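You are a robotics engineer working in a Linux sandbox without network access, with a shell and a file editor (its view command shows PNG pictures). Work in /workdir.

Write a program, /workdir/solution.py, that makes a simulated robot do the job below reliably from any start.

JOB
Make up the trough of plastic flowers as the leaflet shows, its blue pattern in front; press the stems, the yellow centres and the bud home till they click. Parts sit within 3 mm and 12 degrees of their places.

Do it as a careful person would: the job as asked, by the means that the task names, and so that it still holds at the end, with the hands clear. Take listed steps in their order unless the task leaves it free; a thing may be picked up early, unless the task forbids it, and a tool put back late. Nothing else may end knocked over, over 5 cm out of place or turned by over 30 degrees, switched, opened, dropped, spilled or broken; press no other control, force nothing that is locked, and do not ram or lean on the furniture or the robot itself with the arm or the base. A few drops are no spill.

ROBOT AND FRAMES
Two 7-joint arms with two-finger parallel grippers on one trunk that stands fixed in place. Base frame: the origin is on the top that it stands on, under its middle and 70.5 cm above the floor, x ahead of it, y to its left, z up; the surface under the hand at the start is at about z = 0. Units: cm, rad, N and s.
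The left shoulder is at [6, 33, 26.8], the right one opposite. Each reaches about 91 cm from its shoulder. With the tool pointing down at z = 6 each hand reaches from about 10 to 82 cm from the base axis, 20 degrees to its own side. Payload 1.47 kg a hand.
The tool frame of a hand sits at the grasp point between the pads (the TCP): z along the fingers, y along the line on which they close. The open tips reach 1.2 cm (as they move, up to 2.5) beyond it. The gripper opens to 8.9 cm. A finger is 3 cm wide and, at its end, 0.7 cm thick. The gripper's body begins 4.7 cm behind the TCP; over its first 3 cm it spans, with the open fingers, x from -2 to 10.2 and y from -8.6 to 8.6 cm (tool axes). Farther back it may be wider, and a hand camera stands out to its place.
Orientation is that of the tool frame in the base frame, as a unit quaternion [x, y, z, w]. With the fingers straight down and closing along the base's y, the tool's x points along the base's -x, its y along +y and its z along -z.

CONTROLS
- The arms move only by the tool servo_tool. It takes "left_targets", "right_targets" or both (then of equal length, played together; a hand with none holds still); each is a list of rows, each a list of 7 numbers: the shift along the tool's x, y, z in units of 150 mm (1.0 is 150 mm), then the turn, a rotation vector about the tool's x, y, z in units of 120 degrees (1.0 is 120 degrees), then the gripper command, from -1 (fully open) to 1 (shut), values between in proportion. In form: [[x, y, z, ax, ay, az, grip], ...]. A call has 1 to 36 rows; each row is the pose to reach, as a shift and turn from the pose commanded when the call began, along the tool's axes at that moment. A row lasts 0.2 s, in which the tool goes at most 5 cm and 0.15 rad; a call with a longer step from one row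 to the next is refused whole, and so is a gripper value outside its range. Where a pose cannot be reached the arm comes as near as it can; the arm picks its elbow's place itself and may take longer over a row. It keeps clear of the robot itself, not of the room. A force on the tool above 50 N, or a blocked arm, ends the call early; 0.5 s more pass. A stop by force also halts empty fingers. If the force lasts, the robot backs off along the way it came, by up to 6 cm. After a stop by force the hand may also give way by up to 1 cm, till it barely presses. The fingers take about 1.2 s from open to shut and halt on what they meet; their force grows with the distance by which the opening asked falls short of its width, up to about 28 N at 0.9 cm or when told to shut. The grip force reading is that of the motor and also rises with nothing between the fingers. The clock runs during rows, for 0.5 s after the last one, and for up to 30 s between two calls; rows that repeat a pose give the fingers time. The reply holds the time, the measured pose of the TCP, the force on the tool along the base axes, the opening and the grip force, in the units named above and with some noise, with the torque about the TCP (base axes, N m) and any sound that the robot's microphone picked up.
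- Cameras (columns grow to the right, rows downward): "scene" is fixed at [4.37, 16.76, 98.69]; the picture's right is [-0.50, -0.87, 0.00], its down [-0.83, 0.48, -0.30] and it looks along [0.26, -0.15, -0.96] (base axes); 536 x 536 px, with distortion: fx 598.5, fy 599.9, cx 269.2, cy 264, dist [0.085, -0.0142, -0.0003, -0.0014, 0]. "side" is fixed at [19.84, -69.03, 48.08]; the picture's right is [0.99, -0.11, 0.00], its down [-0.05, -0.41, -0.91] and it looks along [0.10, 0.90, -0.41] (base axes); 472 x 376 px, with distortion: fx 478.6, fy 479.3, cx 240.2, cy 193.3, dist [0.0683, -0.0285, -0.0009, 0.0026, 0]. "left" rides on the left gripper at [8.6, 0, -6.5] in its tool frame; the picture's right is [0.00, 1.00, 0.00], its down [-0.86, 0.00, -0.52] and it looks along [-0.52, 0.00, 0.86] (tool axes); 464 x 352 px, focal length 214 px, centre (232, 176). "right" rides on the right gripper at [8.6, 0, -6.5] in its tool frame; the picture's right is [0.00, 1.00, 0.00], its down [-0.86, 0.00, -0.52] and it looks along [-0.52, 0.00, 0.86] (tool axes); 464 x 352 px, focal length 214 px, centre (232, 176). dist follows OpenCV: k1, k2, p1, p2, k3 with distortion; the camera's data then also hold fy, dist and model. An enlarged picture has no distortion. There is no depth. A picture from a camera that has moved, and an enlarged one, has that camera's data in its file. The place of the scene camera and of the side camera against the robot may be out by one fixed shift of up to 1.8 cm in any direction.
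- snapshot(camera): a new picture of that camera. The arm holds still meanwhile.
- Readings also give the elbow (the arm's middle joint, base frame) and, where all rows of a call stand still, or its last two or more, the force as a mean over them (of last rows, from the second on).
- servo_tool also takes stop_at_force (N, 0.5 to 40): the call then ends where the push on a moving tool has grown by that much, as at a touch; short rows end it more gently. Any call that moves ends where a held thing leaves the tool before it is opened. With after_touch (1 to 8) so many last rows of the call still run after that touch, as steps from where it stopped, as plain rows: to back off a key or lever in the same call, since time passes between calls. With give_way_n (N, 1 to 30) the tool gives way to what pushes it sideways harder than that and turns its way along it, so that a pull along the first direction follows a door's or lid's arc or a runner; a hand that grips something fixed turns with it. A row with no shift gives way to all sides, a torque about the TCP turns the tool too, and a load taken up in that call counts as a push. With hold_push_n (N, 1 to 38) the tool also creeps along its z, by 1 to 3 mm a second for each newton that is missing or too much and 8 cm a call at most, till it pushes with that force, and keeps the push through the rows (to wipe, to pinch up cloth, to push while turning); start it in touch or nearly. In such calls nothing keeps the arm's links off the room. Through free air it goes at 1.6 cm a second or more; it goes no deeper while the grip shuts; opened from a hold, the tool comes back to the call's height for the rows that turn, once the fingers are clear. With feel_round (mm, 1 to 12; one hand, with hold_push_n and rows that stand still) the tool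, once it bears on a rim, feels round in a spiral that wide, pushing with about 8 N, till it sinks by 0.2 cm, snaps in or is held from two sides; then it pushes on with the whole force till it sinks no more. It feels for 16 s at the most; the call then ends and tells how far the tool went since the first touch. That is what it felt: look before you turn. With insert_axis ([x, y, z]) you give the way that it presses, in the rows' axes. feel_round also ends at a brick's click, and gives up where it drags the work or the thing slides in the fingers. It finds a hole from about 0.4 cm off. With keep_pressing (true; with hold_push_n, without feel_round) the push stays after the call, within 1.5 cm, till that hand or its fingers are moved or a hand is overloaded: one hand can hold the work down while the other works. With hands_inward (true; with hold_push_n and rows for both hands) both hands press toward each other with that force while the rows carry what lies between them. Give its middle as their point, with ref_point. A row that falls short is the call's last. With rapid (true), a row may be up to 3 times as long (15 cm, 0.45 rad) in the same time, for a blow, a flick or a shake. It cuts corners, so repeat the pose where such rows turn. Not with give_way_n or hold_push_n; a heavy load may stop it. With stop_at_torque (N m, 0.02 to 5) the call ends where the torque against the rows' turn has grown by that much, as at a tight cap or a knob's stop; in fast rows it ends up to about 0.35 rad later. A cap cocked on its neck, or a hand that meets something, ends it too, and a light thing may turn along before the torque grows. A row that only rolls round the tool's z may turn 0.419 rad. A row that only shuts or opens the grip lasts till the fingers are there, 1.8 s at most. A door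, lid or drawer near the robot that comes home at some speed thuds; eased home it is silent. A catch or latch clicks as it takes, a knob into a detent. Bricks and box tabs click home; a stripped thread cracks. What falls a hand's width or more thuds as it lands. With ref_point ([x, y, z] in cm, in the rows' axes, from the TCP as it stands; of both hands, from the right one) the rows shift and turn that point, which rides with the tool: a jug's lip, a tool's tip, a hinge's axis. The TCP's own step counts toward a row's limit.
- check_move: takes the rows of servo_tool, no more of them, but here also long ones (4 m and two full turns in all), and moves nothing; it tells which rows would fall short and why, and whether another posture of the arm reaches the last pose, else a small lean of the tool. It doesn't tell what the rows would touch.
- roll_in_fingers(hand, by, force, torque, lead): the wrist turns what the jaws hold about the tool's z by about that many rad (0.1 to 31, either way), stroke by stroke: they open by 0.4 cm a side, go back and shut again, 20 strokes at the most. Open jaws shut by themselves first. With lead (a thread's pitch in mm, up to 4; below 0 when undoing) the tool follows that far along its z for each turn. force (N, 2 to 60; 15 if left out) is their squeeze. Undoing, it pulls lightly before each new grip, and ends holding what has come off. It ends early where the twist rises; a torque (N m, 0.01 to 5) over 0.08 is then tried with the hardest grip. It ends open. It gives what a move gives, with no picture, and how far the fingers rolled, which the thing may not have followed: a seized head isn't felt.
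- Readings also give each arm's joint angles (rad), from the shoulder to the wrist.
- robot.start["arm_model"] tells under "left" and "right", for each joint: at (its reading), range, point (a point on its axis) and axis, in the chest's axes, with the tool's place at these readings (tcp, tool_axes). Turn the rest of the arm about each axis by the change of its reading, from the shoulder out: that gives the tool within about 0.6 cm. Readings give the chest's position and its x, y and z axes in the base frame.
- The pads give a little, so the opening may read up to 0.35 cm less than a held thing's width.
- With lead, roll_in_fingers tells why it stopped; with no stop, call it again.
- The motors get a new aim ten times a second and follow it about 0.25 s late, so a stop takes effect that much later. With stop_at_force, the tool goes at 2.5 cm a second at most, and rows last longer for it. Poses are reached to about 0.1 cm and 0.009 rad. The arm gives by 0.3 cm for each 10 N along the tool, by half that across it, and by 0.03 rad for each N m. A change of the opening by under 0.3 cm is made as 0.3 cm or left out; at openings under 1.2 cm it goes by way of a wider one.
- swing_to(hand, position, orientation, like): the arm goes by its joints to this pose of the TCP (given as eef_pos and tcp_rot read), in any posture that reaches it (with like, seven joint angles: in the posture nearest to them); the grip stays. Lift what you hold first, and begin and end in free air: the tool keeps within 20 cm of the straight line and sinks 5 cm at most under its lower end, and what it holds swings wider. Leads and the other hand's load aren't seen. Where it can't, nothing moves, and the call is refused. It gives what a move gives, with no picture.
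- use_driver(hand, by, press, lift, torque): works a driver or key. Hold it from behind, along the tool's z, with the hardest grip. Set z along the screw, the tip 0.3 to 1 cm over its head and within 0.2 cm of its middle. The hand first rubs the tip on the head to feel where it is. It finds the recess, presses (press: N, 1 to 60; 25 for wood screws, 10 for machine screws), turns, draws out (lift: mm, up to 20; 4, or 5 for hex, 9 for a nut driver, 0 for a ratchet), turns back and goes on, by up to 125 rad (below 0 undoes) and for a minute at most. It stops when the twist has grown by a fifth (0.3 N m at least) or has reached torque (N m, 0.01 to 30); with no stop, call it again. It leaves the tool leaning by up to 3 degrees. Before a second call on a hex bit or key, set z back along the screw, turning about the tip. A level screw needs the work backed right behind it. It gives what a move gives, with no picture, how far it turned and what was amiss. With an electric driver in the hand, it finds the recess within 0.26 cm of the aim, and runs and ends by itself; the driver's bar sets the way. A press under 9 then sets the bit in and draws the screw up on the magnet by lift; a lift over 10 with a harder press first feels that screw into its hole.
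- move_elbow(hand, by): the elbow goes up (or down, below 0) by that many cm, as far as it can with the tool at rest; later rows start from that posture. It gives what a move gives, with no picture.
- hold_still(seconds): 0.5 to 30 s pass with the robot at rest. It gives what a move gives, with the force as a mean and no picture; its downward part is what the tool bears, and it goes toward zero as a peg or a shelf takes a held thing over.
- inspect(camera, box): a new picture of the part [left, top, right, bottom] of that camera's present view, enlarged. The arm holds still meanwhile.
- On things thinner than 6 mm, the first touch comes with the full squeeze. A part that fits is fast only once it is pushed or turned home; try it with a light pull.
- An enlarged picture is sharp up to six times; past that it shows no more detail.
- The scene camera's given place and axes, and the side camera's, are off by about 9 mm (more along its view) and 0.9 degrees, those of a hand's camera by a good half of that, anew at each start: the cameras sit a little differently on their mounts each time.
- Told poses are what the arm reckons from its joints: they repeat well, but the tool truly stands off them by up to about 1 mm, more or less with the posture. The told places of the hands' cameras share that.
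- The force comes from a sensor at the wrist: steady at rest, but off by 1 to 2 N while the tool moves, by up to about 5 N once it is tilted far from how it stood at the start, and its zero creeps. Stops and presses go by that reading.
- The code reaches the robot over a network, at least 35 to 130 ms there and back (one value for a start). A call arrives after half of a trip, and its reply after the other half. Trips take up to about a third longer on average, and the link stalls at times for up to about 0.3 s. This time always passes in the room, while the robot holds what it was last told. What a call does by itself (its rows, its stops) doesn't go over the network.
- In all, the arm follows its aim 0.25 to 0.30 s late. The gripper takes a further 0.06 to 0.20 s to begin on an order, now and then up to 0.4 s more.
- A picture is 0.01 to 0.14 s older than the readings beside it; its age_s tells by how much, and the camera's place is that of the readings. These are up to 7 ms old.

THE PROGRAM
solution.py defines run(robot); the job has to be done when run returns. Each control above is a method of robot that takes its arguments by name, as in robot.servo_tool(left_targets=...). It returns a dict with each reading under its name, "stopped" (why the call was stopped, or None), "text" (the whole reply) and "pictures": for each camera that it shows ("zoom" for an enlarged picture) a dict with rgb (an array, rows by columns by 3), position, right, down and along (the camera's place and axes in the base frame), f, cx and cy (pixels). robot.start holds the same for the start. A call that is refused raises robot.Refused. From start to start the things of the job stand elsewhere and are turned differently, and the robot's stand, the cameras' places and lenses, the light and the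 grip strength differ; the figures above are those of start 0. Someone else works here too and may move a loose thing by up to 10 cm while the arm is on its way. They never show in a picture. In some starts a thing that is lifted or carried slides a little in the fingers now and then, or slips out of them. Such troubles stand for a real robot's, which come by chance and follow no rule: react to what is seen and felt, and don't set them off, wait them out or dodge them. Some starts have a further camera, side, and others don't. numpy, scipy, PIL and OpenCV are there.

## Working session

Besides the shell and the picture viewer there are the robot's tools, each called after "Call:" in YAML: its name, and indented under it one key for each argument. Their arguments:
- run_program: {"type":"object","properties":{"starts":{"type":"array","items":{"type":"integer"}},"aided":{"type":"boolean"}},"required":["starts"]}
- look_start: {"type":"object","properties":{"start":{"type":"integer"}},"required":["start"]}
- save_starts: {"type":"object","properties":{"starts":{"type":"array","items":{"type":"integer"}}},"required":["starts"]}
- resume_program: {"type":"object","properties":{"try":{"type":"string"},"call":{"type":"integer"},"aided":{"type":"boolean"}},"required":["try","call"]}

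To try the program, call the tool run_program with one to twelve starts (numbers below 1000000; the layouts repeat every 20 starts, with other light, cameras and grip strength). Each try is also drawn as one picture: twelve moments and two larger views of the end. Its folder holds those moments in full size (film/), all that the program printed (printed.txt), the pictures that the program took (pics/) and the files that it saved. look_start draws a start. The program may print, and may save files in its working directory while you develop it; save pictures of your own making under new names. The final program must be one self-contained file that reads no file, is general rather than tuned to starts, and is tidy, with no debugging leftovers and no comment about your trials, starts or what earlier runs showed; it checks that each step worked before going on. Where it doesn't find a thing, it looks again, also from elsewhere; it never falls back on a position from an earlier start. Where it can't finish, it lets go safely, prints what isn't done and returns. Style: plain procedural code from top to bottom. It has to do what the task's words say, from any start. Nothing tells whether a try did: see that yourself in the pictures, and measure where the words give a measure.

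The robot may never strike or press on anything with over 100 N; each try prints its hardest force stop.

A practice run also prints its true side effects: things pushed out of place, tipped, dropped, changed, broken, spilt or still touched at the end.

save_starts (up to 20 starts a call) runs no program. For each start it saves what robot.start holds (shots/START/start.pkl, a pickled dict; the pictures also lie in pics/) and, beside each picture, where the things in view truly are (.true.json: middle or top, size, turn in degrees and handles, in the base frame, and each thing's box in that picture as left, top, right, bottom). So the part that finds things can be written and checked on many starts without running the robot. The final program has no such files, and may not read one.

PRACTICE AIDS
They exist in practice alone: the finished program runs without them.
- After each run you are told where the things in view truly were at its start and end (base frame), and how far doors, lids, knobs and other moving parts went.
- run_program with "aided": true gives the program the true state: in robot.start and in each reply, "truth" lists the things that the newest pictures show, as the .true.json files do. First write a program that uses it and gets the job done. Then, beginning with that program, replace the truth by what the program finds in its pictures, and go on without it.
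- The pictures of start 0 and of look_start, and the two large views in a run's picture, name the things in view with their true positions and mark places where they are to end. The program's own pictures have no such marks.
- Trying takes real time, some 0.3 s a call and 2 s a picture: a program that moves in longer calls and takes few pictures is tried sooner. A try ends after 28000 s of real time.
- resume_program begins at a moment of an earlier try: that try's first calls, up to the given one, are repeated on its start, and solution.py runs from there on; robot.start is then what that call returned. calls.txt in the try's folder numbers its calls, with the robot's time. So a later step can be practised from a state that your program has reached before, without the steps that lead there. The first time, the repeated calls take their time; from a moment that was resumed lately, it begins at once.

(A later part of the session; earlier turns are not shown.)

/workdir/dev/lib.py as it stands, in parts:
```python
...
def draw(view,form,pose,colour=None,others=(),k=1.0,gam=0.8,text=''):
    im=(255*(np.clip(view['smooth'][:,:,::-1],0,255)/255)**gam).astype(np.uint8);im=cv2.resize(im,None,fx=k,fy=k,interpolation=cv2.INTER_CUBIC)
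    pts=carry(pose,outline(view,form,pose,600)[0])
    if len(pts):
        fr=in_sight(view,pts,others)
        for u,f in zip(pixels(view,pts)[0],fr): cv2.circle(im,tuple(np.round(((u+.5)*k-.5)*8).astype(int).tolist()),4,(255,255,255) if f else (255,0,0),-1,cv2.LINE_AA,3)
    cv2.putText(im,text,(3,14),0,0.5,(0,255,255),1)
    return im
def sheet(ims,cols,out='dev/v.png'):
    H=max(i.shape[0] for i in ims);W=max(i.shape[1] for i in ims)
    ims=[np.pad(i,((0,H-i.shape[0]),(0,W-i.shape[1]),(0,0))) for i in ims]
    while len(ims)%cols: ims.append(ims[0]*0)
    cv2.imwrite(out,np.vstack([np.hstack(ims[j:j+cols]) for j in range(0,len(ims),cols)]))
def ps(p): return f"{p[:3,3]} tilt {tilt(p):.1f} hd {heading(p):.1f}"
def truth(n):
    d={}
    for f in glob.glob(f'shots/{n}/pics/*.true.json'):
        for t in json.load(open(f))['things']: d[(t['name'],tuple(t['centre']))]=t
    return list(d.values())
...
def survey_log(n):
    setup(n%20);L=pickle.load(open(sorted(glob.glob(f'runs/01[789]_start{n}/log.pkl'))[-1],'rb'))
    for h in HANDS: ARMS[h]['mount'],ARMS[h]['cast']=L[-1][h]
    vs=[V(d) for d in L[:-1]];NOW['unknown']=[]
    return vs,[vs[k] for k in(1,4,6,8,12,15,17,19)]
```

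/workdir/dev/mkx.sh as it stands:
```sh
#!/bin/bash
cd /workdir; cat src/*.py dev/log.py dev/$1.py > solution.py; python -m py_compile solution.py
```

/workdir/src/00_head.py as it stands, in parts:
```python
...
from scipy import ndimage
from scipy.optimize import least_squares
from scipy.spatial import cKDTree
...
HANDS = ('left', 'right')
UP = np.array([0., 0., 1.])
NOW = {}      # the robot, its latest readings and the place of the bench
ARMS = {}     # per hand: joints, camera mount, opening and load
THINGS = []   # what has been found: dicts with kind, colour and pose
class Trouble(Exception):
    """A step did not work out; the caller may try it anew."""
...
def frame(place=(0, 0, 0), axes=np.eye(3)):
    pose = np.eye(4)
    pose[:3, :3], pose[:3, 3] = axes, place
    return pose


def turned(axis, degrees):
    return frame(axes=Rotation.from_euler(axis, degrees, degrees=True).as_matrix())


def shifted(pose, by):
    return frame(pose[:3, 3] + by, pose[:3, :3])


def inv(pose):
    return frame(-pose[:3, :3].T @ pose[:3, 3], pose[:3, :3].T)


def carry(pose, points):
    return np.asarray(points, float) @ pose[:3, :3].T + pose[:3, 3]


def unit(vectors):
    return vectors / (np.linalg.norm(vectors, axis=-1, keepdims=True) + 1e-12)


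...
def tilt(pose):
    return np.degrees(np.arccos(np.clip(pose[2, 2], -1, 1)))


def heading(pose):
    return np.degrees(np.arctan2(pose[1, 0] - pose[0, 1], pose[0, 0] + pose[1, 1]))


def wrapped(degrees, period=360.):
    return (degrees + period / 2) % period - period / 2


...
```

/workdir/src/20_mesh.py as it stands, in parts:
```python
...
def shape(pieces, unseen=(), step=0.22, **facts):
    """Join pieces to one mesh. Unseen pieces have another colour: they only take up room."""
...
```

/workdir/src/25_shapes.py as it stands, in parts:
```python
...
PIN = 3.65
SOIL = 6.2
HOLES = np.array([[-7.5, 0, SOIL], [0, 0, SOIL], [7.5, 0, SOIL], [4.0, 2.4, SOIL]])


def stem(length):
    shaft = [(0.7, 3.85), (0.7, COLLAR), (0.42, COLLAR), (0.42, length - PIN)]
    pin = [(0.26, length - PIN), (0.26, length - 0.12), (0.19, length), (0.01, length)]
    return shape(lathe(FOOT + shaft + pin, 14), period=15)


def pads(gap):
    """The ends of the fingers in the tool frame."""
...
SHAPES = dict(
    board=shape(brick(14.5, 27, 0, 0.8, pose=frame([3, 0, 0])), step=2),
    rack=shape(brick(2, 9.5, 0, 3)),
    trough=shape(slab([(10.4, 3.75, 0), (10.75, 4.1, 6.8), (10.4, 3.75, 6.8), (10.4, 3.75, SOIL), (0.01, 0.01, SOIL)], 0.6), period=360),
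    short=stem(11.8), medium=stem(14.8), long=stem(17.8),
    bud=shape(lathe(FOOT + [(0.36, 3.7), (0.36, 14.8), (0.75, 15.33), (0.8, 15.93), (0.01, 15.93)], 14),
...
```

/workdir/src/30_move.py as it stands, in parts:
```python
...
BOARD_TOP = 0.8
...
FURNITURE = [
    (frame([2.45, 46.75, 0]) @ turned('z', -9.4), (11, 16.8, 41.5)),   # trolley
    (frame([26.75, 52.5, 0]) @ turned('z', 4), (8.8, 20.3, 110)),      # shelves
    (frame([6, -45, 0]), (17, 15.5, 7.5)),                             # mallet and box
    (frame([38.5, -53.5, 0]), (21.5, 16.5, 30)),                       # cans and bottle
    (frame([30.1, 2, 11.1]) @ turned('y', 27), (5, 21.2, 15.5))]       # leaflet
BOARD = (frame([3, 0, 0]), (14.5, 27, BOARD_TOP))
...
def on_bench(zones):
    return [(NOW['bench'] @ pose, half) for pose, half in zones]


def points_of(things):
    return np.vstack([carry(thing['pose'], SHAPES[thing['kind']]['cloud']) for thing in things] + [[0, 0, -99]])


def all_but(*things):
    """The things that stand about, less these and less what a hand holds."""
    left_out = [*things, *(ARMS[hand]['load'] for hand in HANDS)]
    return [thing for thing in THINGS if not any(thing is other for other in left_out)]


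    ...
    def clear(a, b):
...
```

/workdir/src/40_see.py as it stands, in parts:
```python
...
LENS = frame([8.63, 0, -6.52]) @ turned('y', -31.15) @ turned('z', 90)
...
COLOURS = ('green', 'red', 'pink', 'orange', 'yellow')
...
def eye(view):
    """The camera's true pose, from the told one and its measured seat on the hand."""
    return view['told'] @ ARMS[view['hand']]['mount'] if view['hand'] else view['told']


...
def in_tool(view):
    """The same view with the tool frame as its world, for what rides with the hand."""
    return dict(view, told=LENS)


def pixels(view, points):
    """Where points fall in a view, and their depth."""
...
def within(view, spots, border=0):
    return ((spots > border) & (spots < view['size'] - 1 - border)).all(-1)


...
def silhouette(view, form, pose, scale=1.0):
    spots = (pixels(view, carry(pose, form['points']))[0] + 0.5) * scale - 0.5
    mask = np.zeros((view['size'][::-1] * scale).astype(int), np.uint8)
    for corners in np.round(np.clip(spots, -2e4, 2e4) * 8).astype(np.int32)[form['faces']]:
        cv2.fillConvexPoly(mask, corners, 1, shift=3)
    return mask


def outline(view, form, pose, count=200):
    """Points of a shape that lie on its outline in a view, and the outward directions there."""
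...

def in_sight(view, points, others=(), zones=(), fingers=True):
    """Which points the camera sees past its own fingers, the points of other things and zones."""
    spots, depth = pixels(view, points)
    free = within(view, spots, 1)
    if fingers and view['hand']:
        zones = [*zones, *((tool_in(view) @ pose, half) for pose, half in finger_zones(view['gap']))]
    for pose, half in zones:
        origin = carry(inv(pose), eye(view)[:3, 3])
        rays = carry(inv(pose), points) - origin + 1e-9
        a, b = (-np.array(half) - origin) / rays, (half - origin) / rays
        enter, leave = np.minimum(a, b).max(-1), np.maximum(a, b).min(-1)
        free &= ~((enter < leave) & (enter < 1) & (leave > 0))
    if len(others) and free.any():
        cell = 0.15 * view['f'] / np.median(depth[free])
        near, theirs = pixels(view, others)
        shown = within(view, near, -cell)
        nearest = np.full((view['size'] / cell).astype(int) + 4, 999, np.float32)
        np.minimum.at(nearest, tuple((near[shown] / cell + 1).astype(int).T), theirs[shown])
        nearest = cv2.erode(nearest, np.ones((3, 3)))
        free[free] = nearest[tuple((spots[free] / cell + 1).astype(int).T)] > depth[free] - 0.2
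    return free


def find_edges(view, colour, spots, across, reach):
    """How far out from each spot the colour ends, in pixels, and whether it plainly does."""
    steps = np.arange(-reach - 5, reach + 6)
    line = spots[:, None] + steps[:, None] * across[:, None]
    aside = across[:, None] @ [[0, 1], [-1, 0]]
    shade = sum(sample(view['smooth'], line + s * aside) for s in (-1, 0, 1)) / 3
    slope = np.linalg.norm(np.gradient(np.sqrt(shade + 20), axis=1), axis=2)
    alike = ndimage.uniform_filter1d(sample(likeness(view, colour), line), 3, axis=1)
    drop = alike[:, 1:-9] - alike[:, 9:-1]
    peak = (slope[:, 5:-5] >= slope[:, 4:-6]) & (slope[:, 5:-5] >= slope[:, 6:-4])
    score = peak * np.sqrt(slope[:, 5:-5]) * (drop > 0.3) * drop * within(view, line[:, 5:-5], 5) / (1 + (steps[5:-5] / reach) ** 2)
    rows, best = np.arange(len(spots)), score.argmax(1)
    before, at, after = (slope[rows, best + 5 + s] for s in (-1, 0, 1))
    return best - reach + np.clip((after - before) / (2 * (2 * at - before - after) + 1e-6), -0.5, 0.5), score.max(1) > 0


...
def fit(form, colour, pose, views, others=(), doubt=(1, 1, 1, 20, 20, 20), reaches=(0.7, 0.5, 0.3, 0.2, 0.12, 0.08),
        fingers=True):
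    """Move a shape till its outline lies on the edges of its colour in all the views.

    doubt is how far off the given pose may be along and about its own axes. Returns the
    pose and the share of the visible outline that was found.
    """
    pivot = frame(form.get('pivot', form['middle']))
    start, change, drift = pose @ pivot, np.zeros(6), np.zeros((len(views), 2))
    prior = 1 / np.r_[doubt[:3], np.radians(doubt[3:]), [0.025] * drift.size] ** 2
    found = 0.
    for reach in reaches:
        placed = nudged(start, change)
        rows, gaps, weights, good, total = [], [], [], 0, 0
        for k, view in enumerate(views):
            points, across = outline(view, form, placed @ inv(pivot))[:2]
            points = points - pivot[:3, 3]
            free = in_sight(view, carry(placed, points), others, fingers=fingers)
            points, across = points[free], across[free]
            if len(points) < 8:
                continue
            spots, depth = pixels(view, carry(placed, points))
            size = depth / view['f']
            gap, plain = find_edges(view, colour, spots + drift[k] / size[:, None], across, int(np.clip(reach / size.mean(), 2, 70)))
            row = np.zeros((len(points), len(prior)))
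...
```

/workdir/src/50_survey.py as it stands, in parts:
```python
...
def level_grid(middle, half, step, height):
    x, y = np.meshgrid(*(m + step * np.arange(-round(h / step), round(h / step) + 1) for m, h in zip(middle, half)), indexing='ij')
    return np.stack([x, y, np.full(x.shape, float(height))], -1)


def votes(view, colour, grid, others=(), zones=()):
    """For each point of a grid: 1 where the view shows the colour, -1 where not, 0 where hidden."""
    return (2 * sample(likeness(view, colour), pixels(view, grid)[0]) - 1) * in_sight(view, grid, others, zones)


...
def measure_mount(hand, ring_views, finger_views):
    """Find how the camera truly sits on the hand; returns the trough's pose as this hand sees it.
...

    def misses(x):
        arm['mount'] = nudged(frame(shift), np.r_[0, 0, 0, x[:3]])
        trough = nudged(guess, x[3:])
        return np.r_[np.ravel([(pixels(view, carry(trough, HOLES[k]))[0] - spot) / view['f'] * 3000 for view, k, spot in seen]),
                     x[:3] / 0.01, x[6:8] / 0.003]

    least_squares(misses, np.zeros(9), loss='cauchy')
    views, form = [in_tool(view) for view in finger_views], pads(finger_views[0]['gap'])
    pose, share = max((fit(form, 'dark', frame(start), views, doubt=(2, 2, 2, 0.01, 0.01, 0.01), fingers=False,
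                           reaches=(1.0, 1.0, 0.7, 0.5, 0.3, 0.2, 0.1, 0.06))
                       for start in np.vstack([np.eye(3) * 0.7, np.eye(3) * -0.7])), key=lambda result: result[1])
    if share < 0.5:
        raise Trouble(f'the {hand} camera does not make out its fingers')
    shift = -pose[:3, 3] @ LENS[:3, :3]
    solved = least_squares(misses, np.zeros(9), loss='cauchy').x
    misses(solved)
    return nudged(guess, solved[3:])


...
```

View /workdir/dev/v.png

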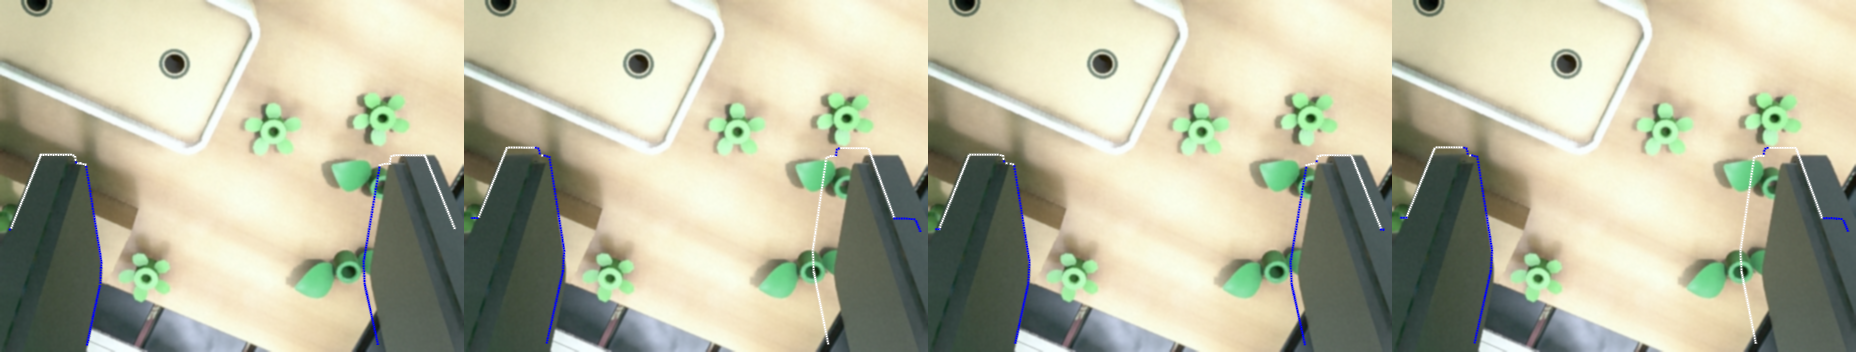

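```bash
cd /workdir; python - <<'E'
s=open('src/50_survey.py').read()
a=s.index("    pose, share = max((fit(form, 'dark'");b=s.index("    if share < 0.5")
s=s[:a]+"""    pose, share = max((fit(form, 'dark', frame(depth * LENS[:3, 2]), views, doubt=(2, 2, 2, 0.01, 0.01, 0.01),
                           reaches=(1.3, 1.3, 1.0, 0.7, 0.4, 0.2, 0.1, 0.06), fingers=False)
                       for depth in np.linspace(-2.1, 2.1, 7)), key=lambda result: result[1])
"""+s[b:]
s=s.replace("if share < 0.5:","if share < 0.42:")
open('src/50_survey.py','w').write(s)
E
cat > /tmp/a.py <<'E'
exec(open('/workdir/dev/lib.py').read())
_f=fit
def fit(*a,**k):
    r=_f(*a,**k);print(round(r[1],2),end=' ');return r
for n in (21,22,24,34,35,38):
    vs,sv=survey_log(n)
    for h,r,f in(('right',(2,5,7,9),(3,10)),('left',(13,16,18,20),(14,21))):
        g=measure_mount(h,[vs[k] for k in r],[vs[k] for k in f]);print(g[:3,3].round(2),ARMS[h]['mount'][:3,3])
E
python /tmp/a.py; bash dev/mkx.sh t9
```

```text
0.84 0.84 0.84 0.84 0.84 0.84 0.84 [30.38 18.    0.75] [-0.486  0.396  0.984]
0.74 0.74 0.74 0.74 0.74 0.74 0.74 [30.63 18.08  0.74] [ 0.193 -0.381 -0.524]
0.81 0.81 0.81 0.81 0.81 0.8 0.82 [30.52 18.07  0.71] [-1.006 -0.144  0.532]
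0.73 0.72 0.72 0.72 0.73 0.72 0.73 [30.57 18.01  0.68] [-0.027 -0.109 -0.639]
0.73 0.73 0.72 0.73 0.73 0.73 0.34 [25.51 22.95  0.76] [-0.009  0.231  0.513]
0.64 0.64 0.64 0.64 0.64 0.64 0.64 [25.4  23.01  0.75] [ 0.007 -0.115  1.257]
0.71 0.72 0.71 0.71 0.72 0.71 0.7 [30.52 13.01  0.77] [ 0.534  0.283 -0.347]
0.63 0.63 0.64 0.64 0.26 0.18 0.14 [30.54 12.94  0.74] [ 0.431 -0.516  0.049]
0.7 0.7 0.7 0.7 0.7 0.7 0.7 [19.9  10.7   0.74] [-0.097 -0.389 -0.247]
0.58 0.59 0.59 0.58 0.58 0.58 0.58 [19.89 10.74  0.75] [ 0.844  0.007 -0.206]
0.8 0.8 0.8 0.8 0.8 0.81 0.8 [30.52 23.04  0.82] [-0.209 -0.014  0.423]
0.28 0.22 0.34 0.32 0.31 0.3 0.3 Traceback (most recent call last):
  File "/tmp/a.py", line 8, in <module>
    g=measure_mount(h,[vs[k] for k in r],[vs[k] for k in f]);print(g[:3,3].round(2),ARMS[h]['mount'][:3,3])
  File "50_survey", line 104, in measure_mount
Trouble: the left camera does not make out its fingers
```

```bash
cd /workdir; grep -n "left" runs/017_start38/calls.txt | sed -n 1,12p | cut -c1-200; cat > /tmp/a.py <<'E'
exec(open('/workdir/dev/lib.py').read())
vs,sv=survey_log(38);ARMS['left']['mount'][:3,3]=0
print([v['gap'] for v in vs[11:]],[v['f'] for v in vs[11:]],ARMS['left']['view']['f'],ARMS['left']['mount'])
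views=[in_tool(vs[k]) for k in(14,21)];ims=[]
for gap in (5,5.15,5.3,5.5):
    form=pads(gap)
    p,s=fit(form, 'dark', frame([.3,0,-.8]), views, doubt=(2, 2, 2, 0.01, 0.01, 0.01), fingers=False,reaches=(.5, .5, 0.4, 0.3, 0.3, 0.2, 0.1, 0.06));print(gap,p[:3,3],s)
    ims.append(draw(views[0],form,p))
p,s=fit(pads(5), 'dark', frame([.6,0.1,-1.3]), views, doubt=(2, 2, 2, 0.01, 0.01, 0.01), fingers=False,reaches=(.3, 0.3, 0.2, 0.1, 0.06));print(p[:3,3],s);ims[0]=draw(views[0],pads(5),p)
sheet(ims[:4],4)
E
python /tmp/a.py
```

```text
[8.88, 4.99, 4.99, 4.99, 4.99, 4.99, 4.99, 4.99, 4.99, 4.99, 4.99] [213.5, 328.0, 659.1, 607.6, 315.7, 636.8, 315.4, 556.4, 326.9, 596.3, 607.6] 213.5 [[ 1.     0.002  0.004  0.   ]
 [-0.002  1.    -0.009  0.   ]
 [-0.004  0.009  1.     0.   ]
 [ 0.     0.     0.     1.   ]]
5 [ 0.521  0.102 -1.101] 0.555
5.15 [ 0.344  0.114 -0.872] 0.56
5.3 [ 0.175  0.131 -0.661] 0.515
5.5 [-0.056  0.148 -0.362] 0.325
[ 0.521  0.102 -1.101] 0.5575
```

View /workdir/dev/v.png

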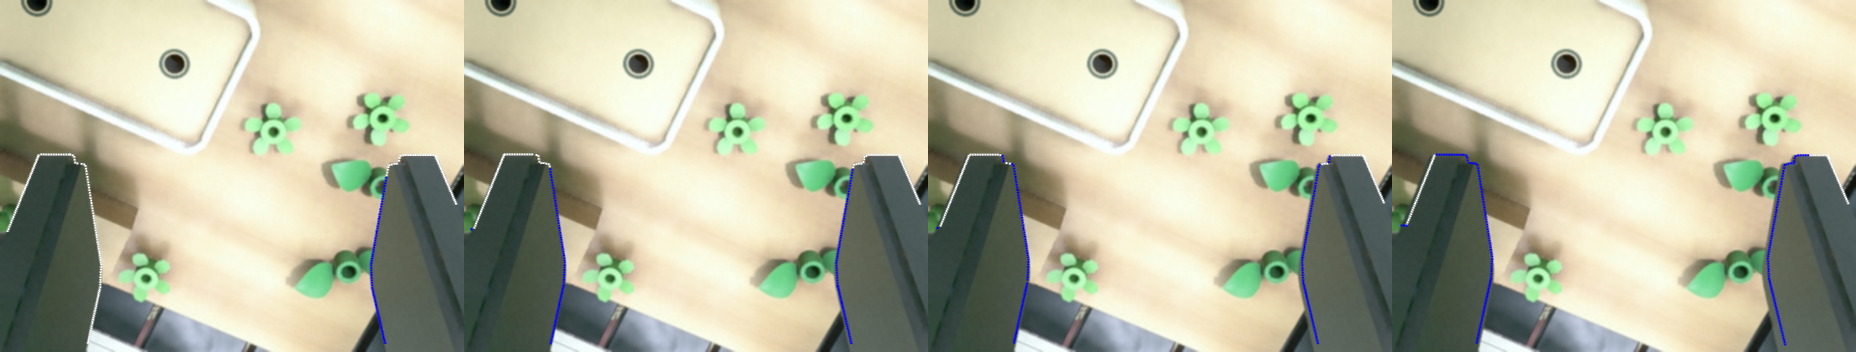

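```bash
cd /workdir; python - <<'E'
s=open('src/50_survey.py').read()
a=s.index("    views, form = [in_tool");b=s.index("    if share < 0.42")
s=s[:a]+"""    brightest = dict(in_tool(finger_views[0]), smooth=np.max([view['smooth'] for view in finger_views], axis=0), maps={})
    form = pads(brightest['gap'])
    pose, share = max((fit(form, 'dark', frame(depth * LENS[:3, 2]), [brightest], doubt=(2, 2, 2, 0.01, 0.01, 0.01),
                           reaches=(reach, reach, 0.5, 0.4, 0.3, 0.2, 0.1, 0.06), fingers=False)
                       for depth in np.linspace(-2.1, 2.1, 7) for reach in (0.6, 1.3)), key=lambda result: result[1])
"""+s[b:]
s=s.replace("if share < 0.42:","if share < 0.5:")
open('src/50_survey.py','w').write(s)
E
cat > /tmp/a.py <<'E'
exec(open('/workdir/dev/lib.py').read())
_f=fit
def fit(*a,**k):
    r=_f(*a,**k);print(int(r[1]*100),end=' ');return r
for n in (21,22,24,34,35,38):
    vs,sv=survey_log(n)
    for h,r,f in(('right',(2,5,7,9),(3,10)),('left',(13,16,18,20),(14,21))):
        g=measure_mount(h,[vs[k] for k in r],[vs[k] for k in f]);print(g[:3,3].round(2),ARMS[h]['mount'][:3,3])
E
python /tmp/a.py; bash dev/mkx.sh t9
```

```text
100 100 100 100 100 100 100 100 100 100 100 100 100 100 [30.38 18.    0.75] [-0.486  0.398  0.984]
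92 92 92 92 92 92 92 92 92 92 92 92 92 92 [30.63 18.09  0.74] [ 0.193 -0.377 -0.523]
54 54 48 98 48 98 47 98 17 98 19 98 15 18 [30.52 18.07  0.71] [-1.005 -0.143  0.53 ]
87 87 87 87 88 87 87 87 87 87 87 87 88 87 [30.57 18.01  0.68] [-0.028 -0.107 -0.643]
83 83 83 83 83 83 83 83 83 83 83 83 41 41 [25.51 22.95  0.76] [-0.008  0.231  0.515]
72 72 72 72 72 72 72 72 35 72 38 73 36 72 [25.4  23.01  0.75] [ 0.007 -0.114  1.258]
42 91 42 91 91 91 91 91 91 91 13 91 16 91 [30.52 13.01  0.76] [ 0.534  0.286 -0.341]
43 82 82 83 83 83 82 82 35 33 22 36 22 36 [30.54 12.95  0.74] [ 0.433 -0.511  0.053]
98 98 98 98 98 98 98 98 98 98 98 98 30 98 [19.9  10.7   0.74] [-0.097 -0.387 -0.244]
39 84 39 84 37 84 38 84 8 84 84 84 84 84 [19.89 10.74  0.74] [ 0.842  0.012 -0.195]
99 99 99 99 99 99 99 99 99 99 99 99 99 99 [30.52 23.04  0.81] [-0.209 -0.014  0.425]
82 82 82 82 82 82 82 82 82 82 83 82 11 82 [30.43 22.98  0.75] [-0.095 -0.113  1.224]
```

```bash
cd /workdir; python - <<'E'
s=open('src/40_see.py').read()
s=s.replace("""    free = within(view, spots, 1)
    if fingers""","""    free = within(view, spots, 1)
    if 'blind' in view:
        free[free] = view['blind'][tuple(spots[free].round().astype(int).T[::-1])] == 0
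    if fingers""")
s=s.replace("def find_edges(",'''def blind_to(view, things):
    """The same view without the places where these things are, be they in front or behind."""
    blind = np.zeros(view['size'][::-1], np.uint8)
    for thing in things:
        form = SHAPES[thing['kind']]
        spot, depth = pixels(view, carry(thing['pose'], form['middle']))
        if depth > 3 and within(view, spot, -2 * form['radius'] * view['f'] / depth):
            width = 2 * int(0.22 * view['f'] / depth + 1.5) + 1
            blind |= cv2.dilate(silhouette(view, form, thing['pose']), np.ones((width, width)))
    return dict(view, blind=blind)


def find_edges(''')
s=s.replace("""        fingers=True):
    \"\"\"Move a shape""","""        fingers=True, pivot=None):
    \"\"\"Move a shape""")
s=s.replace("""    doubt is how far off the given pose may be along and about its own axes. Returns the
    pose and the share of the visible outline that was found.
    \"\"\"
    pivot = frame(form.get('pivot', form['middle']))
""","""    doubt is how far off the given pose may be along and about the axes of the pivot, a frame
    on the shape. Returns the pose and the share of the visible outline that was found.
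    \"\"\"
    pivot = frame(form['middle']) if pivot is None else pivot
""")
s=s.replace("points = points - pivot[:3, 3]","points = carry(inv(pivot), points)")
open('src/40_see.py','w').write(s)
s=open('src/25_shapes.py').read()
s=s.replace("period=15)","period=ROUND)").replace("SOIL = 6.2\n","SOIL = 6.2\nROUND = 15\nRODS = ('short', 'medium', 'long', 'bud')\n")
open('src/25_shapes.py','w').write(s)
E
cat > src/55_find.py <<'E'


# ---------------------------------------------------------------- finding the parts

PARTS = ([(kind, 'green') for kind in RODS + ('leaf', 'calyx') * 3] + [('centre', 'yellow')] * 3
         + [(kind, colour) for kind in ('large', 'small') for colour in ('red', 'pink', 'orange')])
TOPS = dict(rack=(2, 9.5, 3), trough=(10.75, 4.1, SOIL))


def ground(points, inset=0.25):
    """Height of the table, the board, the rack or the soil under each point."""
    tops = on_bench([BOARD]) + [(thing['pose'], TOPS[thing['kind']]) for thing in all_but() if thing['kind'] in TOPS]
    height = np.zeros(points.shape[:-1])
    for pose, (x, y, z) in tops:
        height = np.maximum(height, (abs(carry(inv(pose), points)[..., :2]) < [x - inset, y - inset]).all(-1) * (pose[2, 3] + z))
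    return height


def resting(kind, pose):
    cloud = carry(pose, SHAPES[kind]['cloud'])
    return shifted(pose, (ground(cloud) - cloud[:, 2]).max() * UP)


def middle_of(thing):
    return carry(thing['pose'], SHAPES[thing['kind']]['middle'])


def attitudes(kind, upright):
    """Ways in which a part may lie, as rotations."""
    period = SHAPES[kind]['period']
    slopes = [90] if kind in RODS else [0] if upright else [0, 18, 36, 54, 72, 90, 108, 126, 144, 162, 180]
    step = 4 if kind in RODS else 20
    angles = [(turn, slope, spin - turn * (period != ROUND)) for slope in slopes
              for turn in np.linspace(0, 360, max(1, round(360 / step * np.sin(np.radians(slope)))), endpoint=False)
              for spin in np.linspace(0, period, round(period / 15), endpoint=False)]
    return Rotation.from_euler('ZYZ', angles, degrees=True).as_matrix()


def likely_poses(kind, colour, place, views, others, axes, count):
    """Of these attitudes, resting near the place, the few whose silhouettes best cover the colour."""
    form, cell = SHAPES[kind], 0.2
    reach = 0.7 * form['radius'] + 0.3
    shifts = level_grid((0, 0), (reach, reach), max(cell, reach / 14), 0).reshape(-1, 3)
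    clouds = np.einsum('hij,nj->hni', axes, form['cloud'] - form['middle']) + [*place[:2], 0]
    heights = (ground(clouds[:, ::3], 0.6) - clouds[:, ::3, 2]).max(1)
    clouds[..., 2] += heights[:, None]
    middle = np.r_[place[:2], np.median(heights)]
    inner, outer = int((form['radius'] + 0.8) / cell), int(1.45 * reach / cell) + 1
    score = np.zeros((len(axes), len(shifts)), np.float32)
    for view in views:
        lens = eye(view)[:3, 3]
        sight, span = unit(middle - lens), np.linalg.norm(middle - lens)
        across = unit(np.cross(sight, eye(view)[:3, 0]))
        plane = np.array([across, np.cross(sight, across)])
        grid = middle + level_grid((0, 0), [(inner + outer) * cell] * 2, cell, 0)[..., :2] @ plane
        windows = np.lib.stride_tricks.sliding_window_view(votes(view, colour, grid, others), [2 * inner + 1] * 2)
        windows = windows[tuple(np.round(shifts @ plane.T / cell).astype(int).T + outer)].reshape(len(shifts), -1)
        cells = (clouds - lens) @ plane.T * (span / cell / ((clouds - lens) @ sight))[..., None]
        cells = np.clip(np.round(cells).astype(int) + inner, 1, 2 * inner - 1)
        masks = np.zeros((len(axes), 2 * inner + 1, 2 * inner + 1), np.uint8)
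        masks[np.arange(len(axes))[:, None], cells[..., 0], cells[..., 1]] = 1
        masks = cv2.morphologyEx(masks.reshape(-1, 2 * inner + 1), cv2.MORPH_CLOSE, np.ones((2, 2)), anchor=(0, 0))
        score += masks.reshape(len(axes), -1).astype(np.float32) @ windows.T.astype(np.float32)
    chosen = []
    for k in np.argsort(-score.max(1)):
        if all(axes[k, :, 2] @ axes[j, :, 2] < 0.87 for j in chosen):
            chosen.append(k)
        if len(chosen) == count:
            break
    return [frame(np.r_[place[:2], heights[k]] + shifts[score[k].argmax()], axes[k]) @ frame(-form['middle']) for k in chosen]


def settled(kind, colour, pose, views, others):
    """Fit a loose part, and keep it to what it rests on; returns its pose and how well it fits."""
    form = SHAPES[kind]
    pose, share = fit(form, colour, pose, views, others, doubt=(0.5, 0.5, 0.5, 15, 15, 15), reaches=(0.5, 0.4, 0.3, 0.2, 0.12))
    middle = carry(pose, form['middle'])
    if form['period'] == ROUND:
        pose = frame(middle) @ turned('z', np.degrees(np.arctan2(pose[1, 2], pose[0, 2]))) @ turned('y', tilt(pose)) @ frame(-form['middle'])
    flat = frame(middle) @ turned('z', heading(pose)) @ frame(-form['middle'])
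    if tilt(pose) < 9 and abs(resting(kind, flat)[2, 3] - flat[2, 3]) < 0.4:
        level, found = fit(form, colour, resting(kind, flat), views, others, doubt=(0.5, 0.5, 0.02, 0.5, 0.5, 15), reaches=(0.3, 0.2, 0.12))
        if found > share - 0.08:
            return level, found + 0.04
    hover = pose[2, 3] - resting(kind, pose)[2, 3]
    return shifted(pose, -hover * UP * (abs(hover) < 0.25)), share - 0.25 * np.clip(abs(hover) - 0.25, 0, 1)


def without(views, colour, *ignored):
    """The views made blind to known things of this colour, and the points of all that may hide a part."""
    things = all_but(*ignored) + [ARMS[hand]['load'] for hand in HANDS if ARMS[hand]['load'] is not None]
    things = [thing for thing in things if not any(thing is other for other in ignored)]
    return [blind_to(view, [thing for thing in things if thing['colour'] == colour]) for view in views], points_of(things)


def identify(kinds, colour, place, views, others):
    """Which of these kinds lies near the place, how, and how well that fits."""
    near = level_grid(place[:2], (2, 2), 0.5, place[2])
    seen = [in_sight(view, near, others).mean() * (view['f'] / pixels(view, place)[1]) ** 0.3 for view in views]
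    views = [views[k] for k in np.argsort(seen)[::-1][:4] if seen[k] > 0.5 * max(seen)]
    others = others[np.linalg.norm(others[:, :2] - place[:2], axis=1) < 6 + others[:, 2]]
    best = (None, None, 0.)
    for upright in (True, False):
        for kind in kinds:
            if upright and kind in RODS + ('centre',):
                continue
            for guess in likely_poses(kind, colour, place, views[:3], others, attitudes(kind, upright), 5):
                best = max(best, (kind, *settled(kind, colour, guess, views, others)), key=lambda result: result[2])
        if best[2] > 0.85 and tilt(best[1]) < 2:
            break
    return best


def missing():
    wanted = list(PARTS)
    for thing in THINGS:
        if (thing['kind'], thing['colour']) in wanted:
            wanted.remove((thing['kind'], thing['colour']))
    return wanted


def find_parts(views):
    """Search the views for the parts whose places are not known, and add them to the things."""
    grid = level_grid(carry(NOW['bench'], [0, 0, 0])[:2], (26, 38), 0.25, 0)
    grid[..., 2] = ground(grid) + 0.9
    for colour in COLOURS:
        if not any(own == colour for _, own in missing()):
            continue
        blind, others = without(views, colour)
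        ballots = np.array([votes(view, colour, grid, others, on_bench(FURNITURE)) for view in blind])
        share = ndimage.gaussian_filter(np.maximum(ballots, 0).sum(0) / (abs(ballots).sum(0) + 0.5), 2)
        for _ in range(14):
            kinds = sorted({kind for kind, own in missing() if own == colour})
            if not kinds or share.max() < 0.25:
                break
            place = grid.reshape(-1, 3)[share.argmax()]
            for _ in range(4):
                weights = share ** 2 * (np.linalg.norm(grid[..., :2] - place[:2], axis=2) < 2.5)
                place = np.tensordot(weights, grid, 2) / weights.sum()
            kind, pose, found = identify(kinds, colour, place, blind, others)
            spent = np.array([place, grid.reshape(-1, 3)[share.argmax()]])
            if found > 0.55:
                THINGS.append(dict(kind=kind, colour=colour, pose=pose, share=found))
                spent = np.vstack([spent, points_of(THINGS[-1:])[:-1]])
                blind, others = without(views, colour)
            share[cKDTree(spent[:, :2]).query(grid[..., :2], distance_upper_bound=1.0)[0] < 1] = 0


def find_rods(views):
    """Find the stems and the bud where they stand, tell them by their heights, and place their rack."""
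    grid = level_grid(carry(NOW['bench'], [3, 0, 0])[:2], (16, 28), 0.2, 0)
    score = ndimage.gaussian_filter(sum(votes(view, 'green', grid + z * UP) for view in views for z in range(5, 13)), 1)
    places, heights, fits = [], np.arange(9, 21, 0.25), []
    for _ in RODS:
        place = grid.reshape(-1, 3)[score.argmax()]
        if score.max() < 12:
            raise Trouble('the stems were not all found in their rack')
        score[np.linalg.norm(grid - place, axis=2) < 3] = 0
        green = sum(votes(view, 'green', place + heights[None, :, None] * UP)[0] for view in views)
        fits.append([green[heights < BOARD_TOP + SHAPES[kind]['points'][:, 2].max()].sum() for kind in RODS])
        places.append(place + BOARD_TOP * UP)
    for slot, k in zip(*linear_sum_assignment(fits, maximize=True)):
        pose, share = fit(SHAPES[RODS[k]], 'green', frame(places[slot]), views, doubt=(0.3, 0.3, 0.03, 0.5, 0.5, 0.01), reaches=(0.4, 0.3, 0.2))
        THINGS.append(dict(kind=RODS[k], colour='green', pose=pose, share=share))
    along = np.linalg.svd(places - np.mean(places, axis=0))[2][0]
    THINGS.append(dict(kind='rack', colour='wood', pose=frame(np.mean(places, axis=0)) @ turned('z', np.degrees(np.arctan2(-along[0], along[1])))))
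E
sed -i 's/^from scipy.optimize import least_squares/from scipy.optimize import least_squares, linear_sum_assignment/' src/00_head.py
cat > dev/det.py <<'E'
exec(open('/workdir/dev/lib.py').read())
def match(n,t):
    c=middle_of(t);T=[u for u in truth(n%20) if t['kind'] in u['name'] and np.linalg.norm(np.array(u['centre'])-c)<2.5]
    if not T: return '?'
    u=T[0];return f"d{(c-u['centre']).round(1)} T{u['tilt']} dyaw {wrapped(heading(t['pose'])-u['yaw'],SHAPES[t['kind']]['period']):.0f}"
if __name__=='__main__':
  ims=[]
  for n in map(int,sys.argv[1:]):
    THINGS.clear();vs,sv=survey_log(n);t0=time.time()
    for h,r,f in(('right',(2,5,7,9),(3,10)),('left',(13,16,18,20),(14,21))):
        if n==38 or h=='left': g=measure_mount(h,[vs[k] for k in r],[vs[k] for k in f])
    THINGS.append(dict(kind='trough',colour='grey',pose=g));t0=time.time()
    find_rods(sv+[vs[0],vs[11]]);t1=time.time();find_parts(sv);print('==',n,round(t1-t0),round(time.time()-t1),'missing',missing(),'rack',ps(THINGS[5]['pose']))
    for t in THINGS[1:]:
        if 'share' in t and (t['share']<.8 or tilt(t['pose'])>3 or os.environ.get('ALL')): print(' ',t['kind'],t['colour'],middle_of(t).round(1),f"T{tilt(t['pose']):.0f} s{t['share']:.2f}",match(n,t))
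    for k in(4,15):
        v=vs[k];im=draw(v,SHAPES['rack'],THINGS[5]['pose'],k=2,text=str(n))
        for t in THINGS[1:]:
            for u in pixels(v,carry(t['pose'],outline(v,SHAPES[t['kind']],t['pose'],80)[0]))[0]: cv2.circle(im,tuple(np.round((u+.5)*2-.5).astype(int).tolist()),1,(255,255,255),-1)
        ims.append(im)
  sheet(ims[:4],2)
E
ALL=1 python dev/det.py 34
```

```text
== 34 3 7 missing [] rack [43.9 13.   0.8] tilt 0.0 hd 0.0
  short green [44.  15.5  6.7] T0 s0.74 d[-0. -0. -0.] T0 dyaw 0
  long green [44.  10.5  9.7] T0 s0.77 d[-0. -0.  0.] T0 dyaw 0
  bud green [44.  20.4 10.1] T0 s0.44 ?
  medium green [43.9  5.5  8.2] T1 s0.53 ?
  calyx green [38.8 16.7  1.4] T0 s0.89 d[ 0. -0. -0.] T0 dyaw 2
  leaf green [33.6 35.4  1.7] T0 s0.95 d[ 0.1 -0.1 -0. ] T0 dyaw -0
  leaf green [16.9 35.   1. ] T76 s0.68 d[ 0.1 -0.   0. ] T76 dyaw -1
  leaf green [42.6 35.4  1.7] T0 s0.99 d[ 0.1 -0.1 -0. ] T0 dyaw -1
  calyx green [18.1 23.   1. ] T48 s0.76 d[ 0.1 -0.  -0. ] T49 dyaw 11
  calyx green [44.6 27.9  1.4] T0 s0.95 d[ 0.1 -0.1 -0. ] T0 dyaw 0
  small red [22.8  3.5  1.7] T0 s1.02 d[ 0.1  0.  -0.1] T0 dyaw 6
  large red [24.6 -9.8  1.9] T1 s1.01 d[ 0.1  0.  -0.1] T0 dyaw 1
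  large pink [33.5 -9.7  1.9] T0 s0.93 d[ 0.   0.1 -0.1] T0 dyaw 1
  small pink [38.1 -2.1  1.7] T0 s0.95 d[-0.   0.  -0.1] T0 dyaw 6
  large orange [ 43.6 -11.9   1.9] T0 s1.01 d[ 0.   0.  -0.1] T0 dyaw 1
  small orange [44.5 -2.2  1.7] T0 s0.98 d[ 0.   0.  -0.1] T0 dyaw 3
  centre yellow [29.2 28.8  1.6] T90 s0.98 ?
  centre yellow [27.3 -2.1  2.1] T47 s0.72 ?
  centre yellow [21.5 -2.   1.7] T95 s0.69 d[0.  0.  0.1] T90 dyaw 0
```

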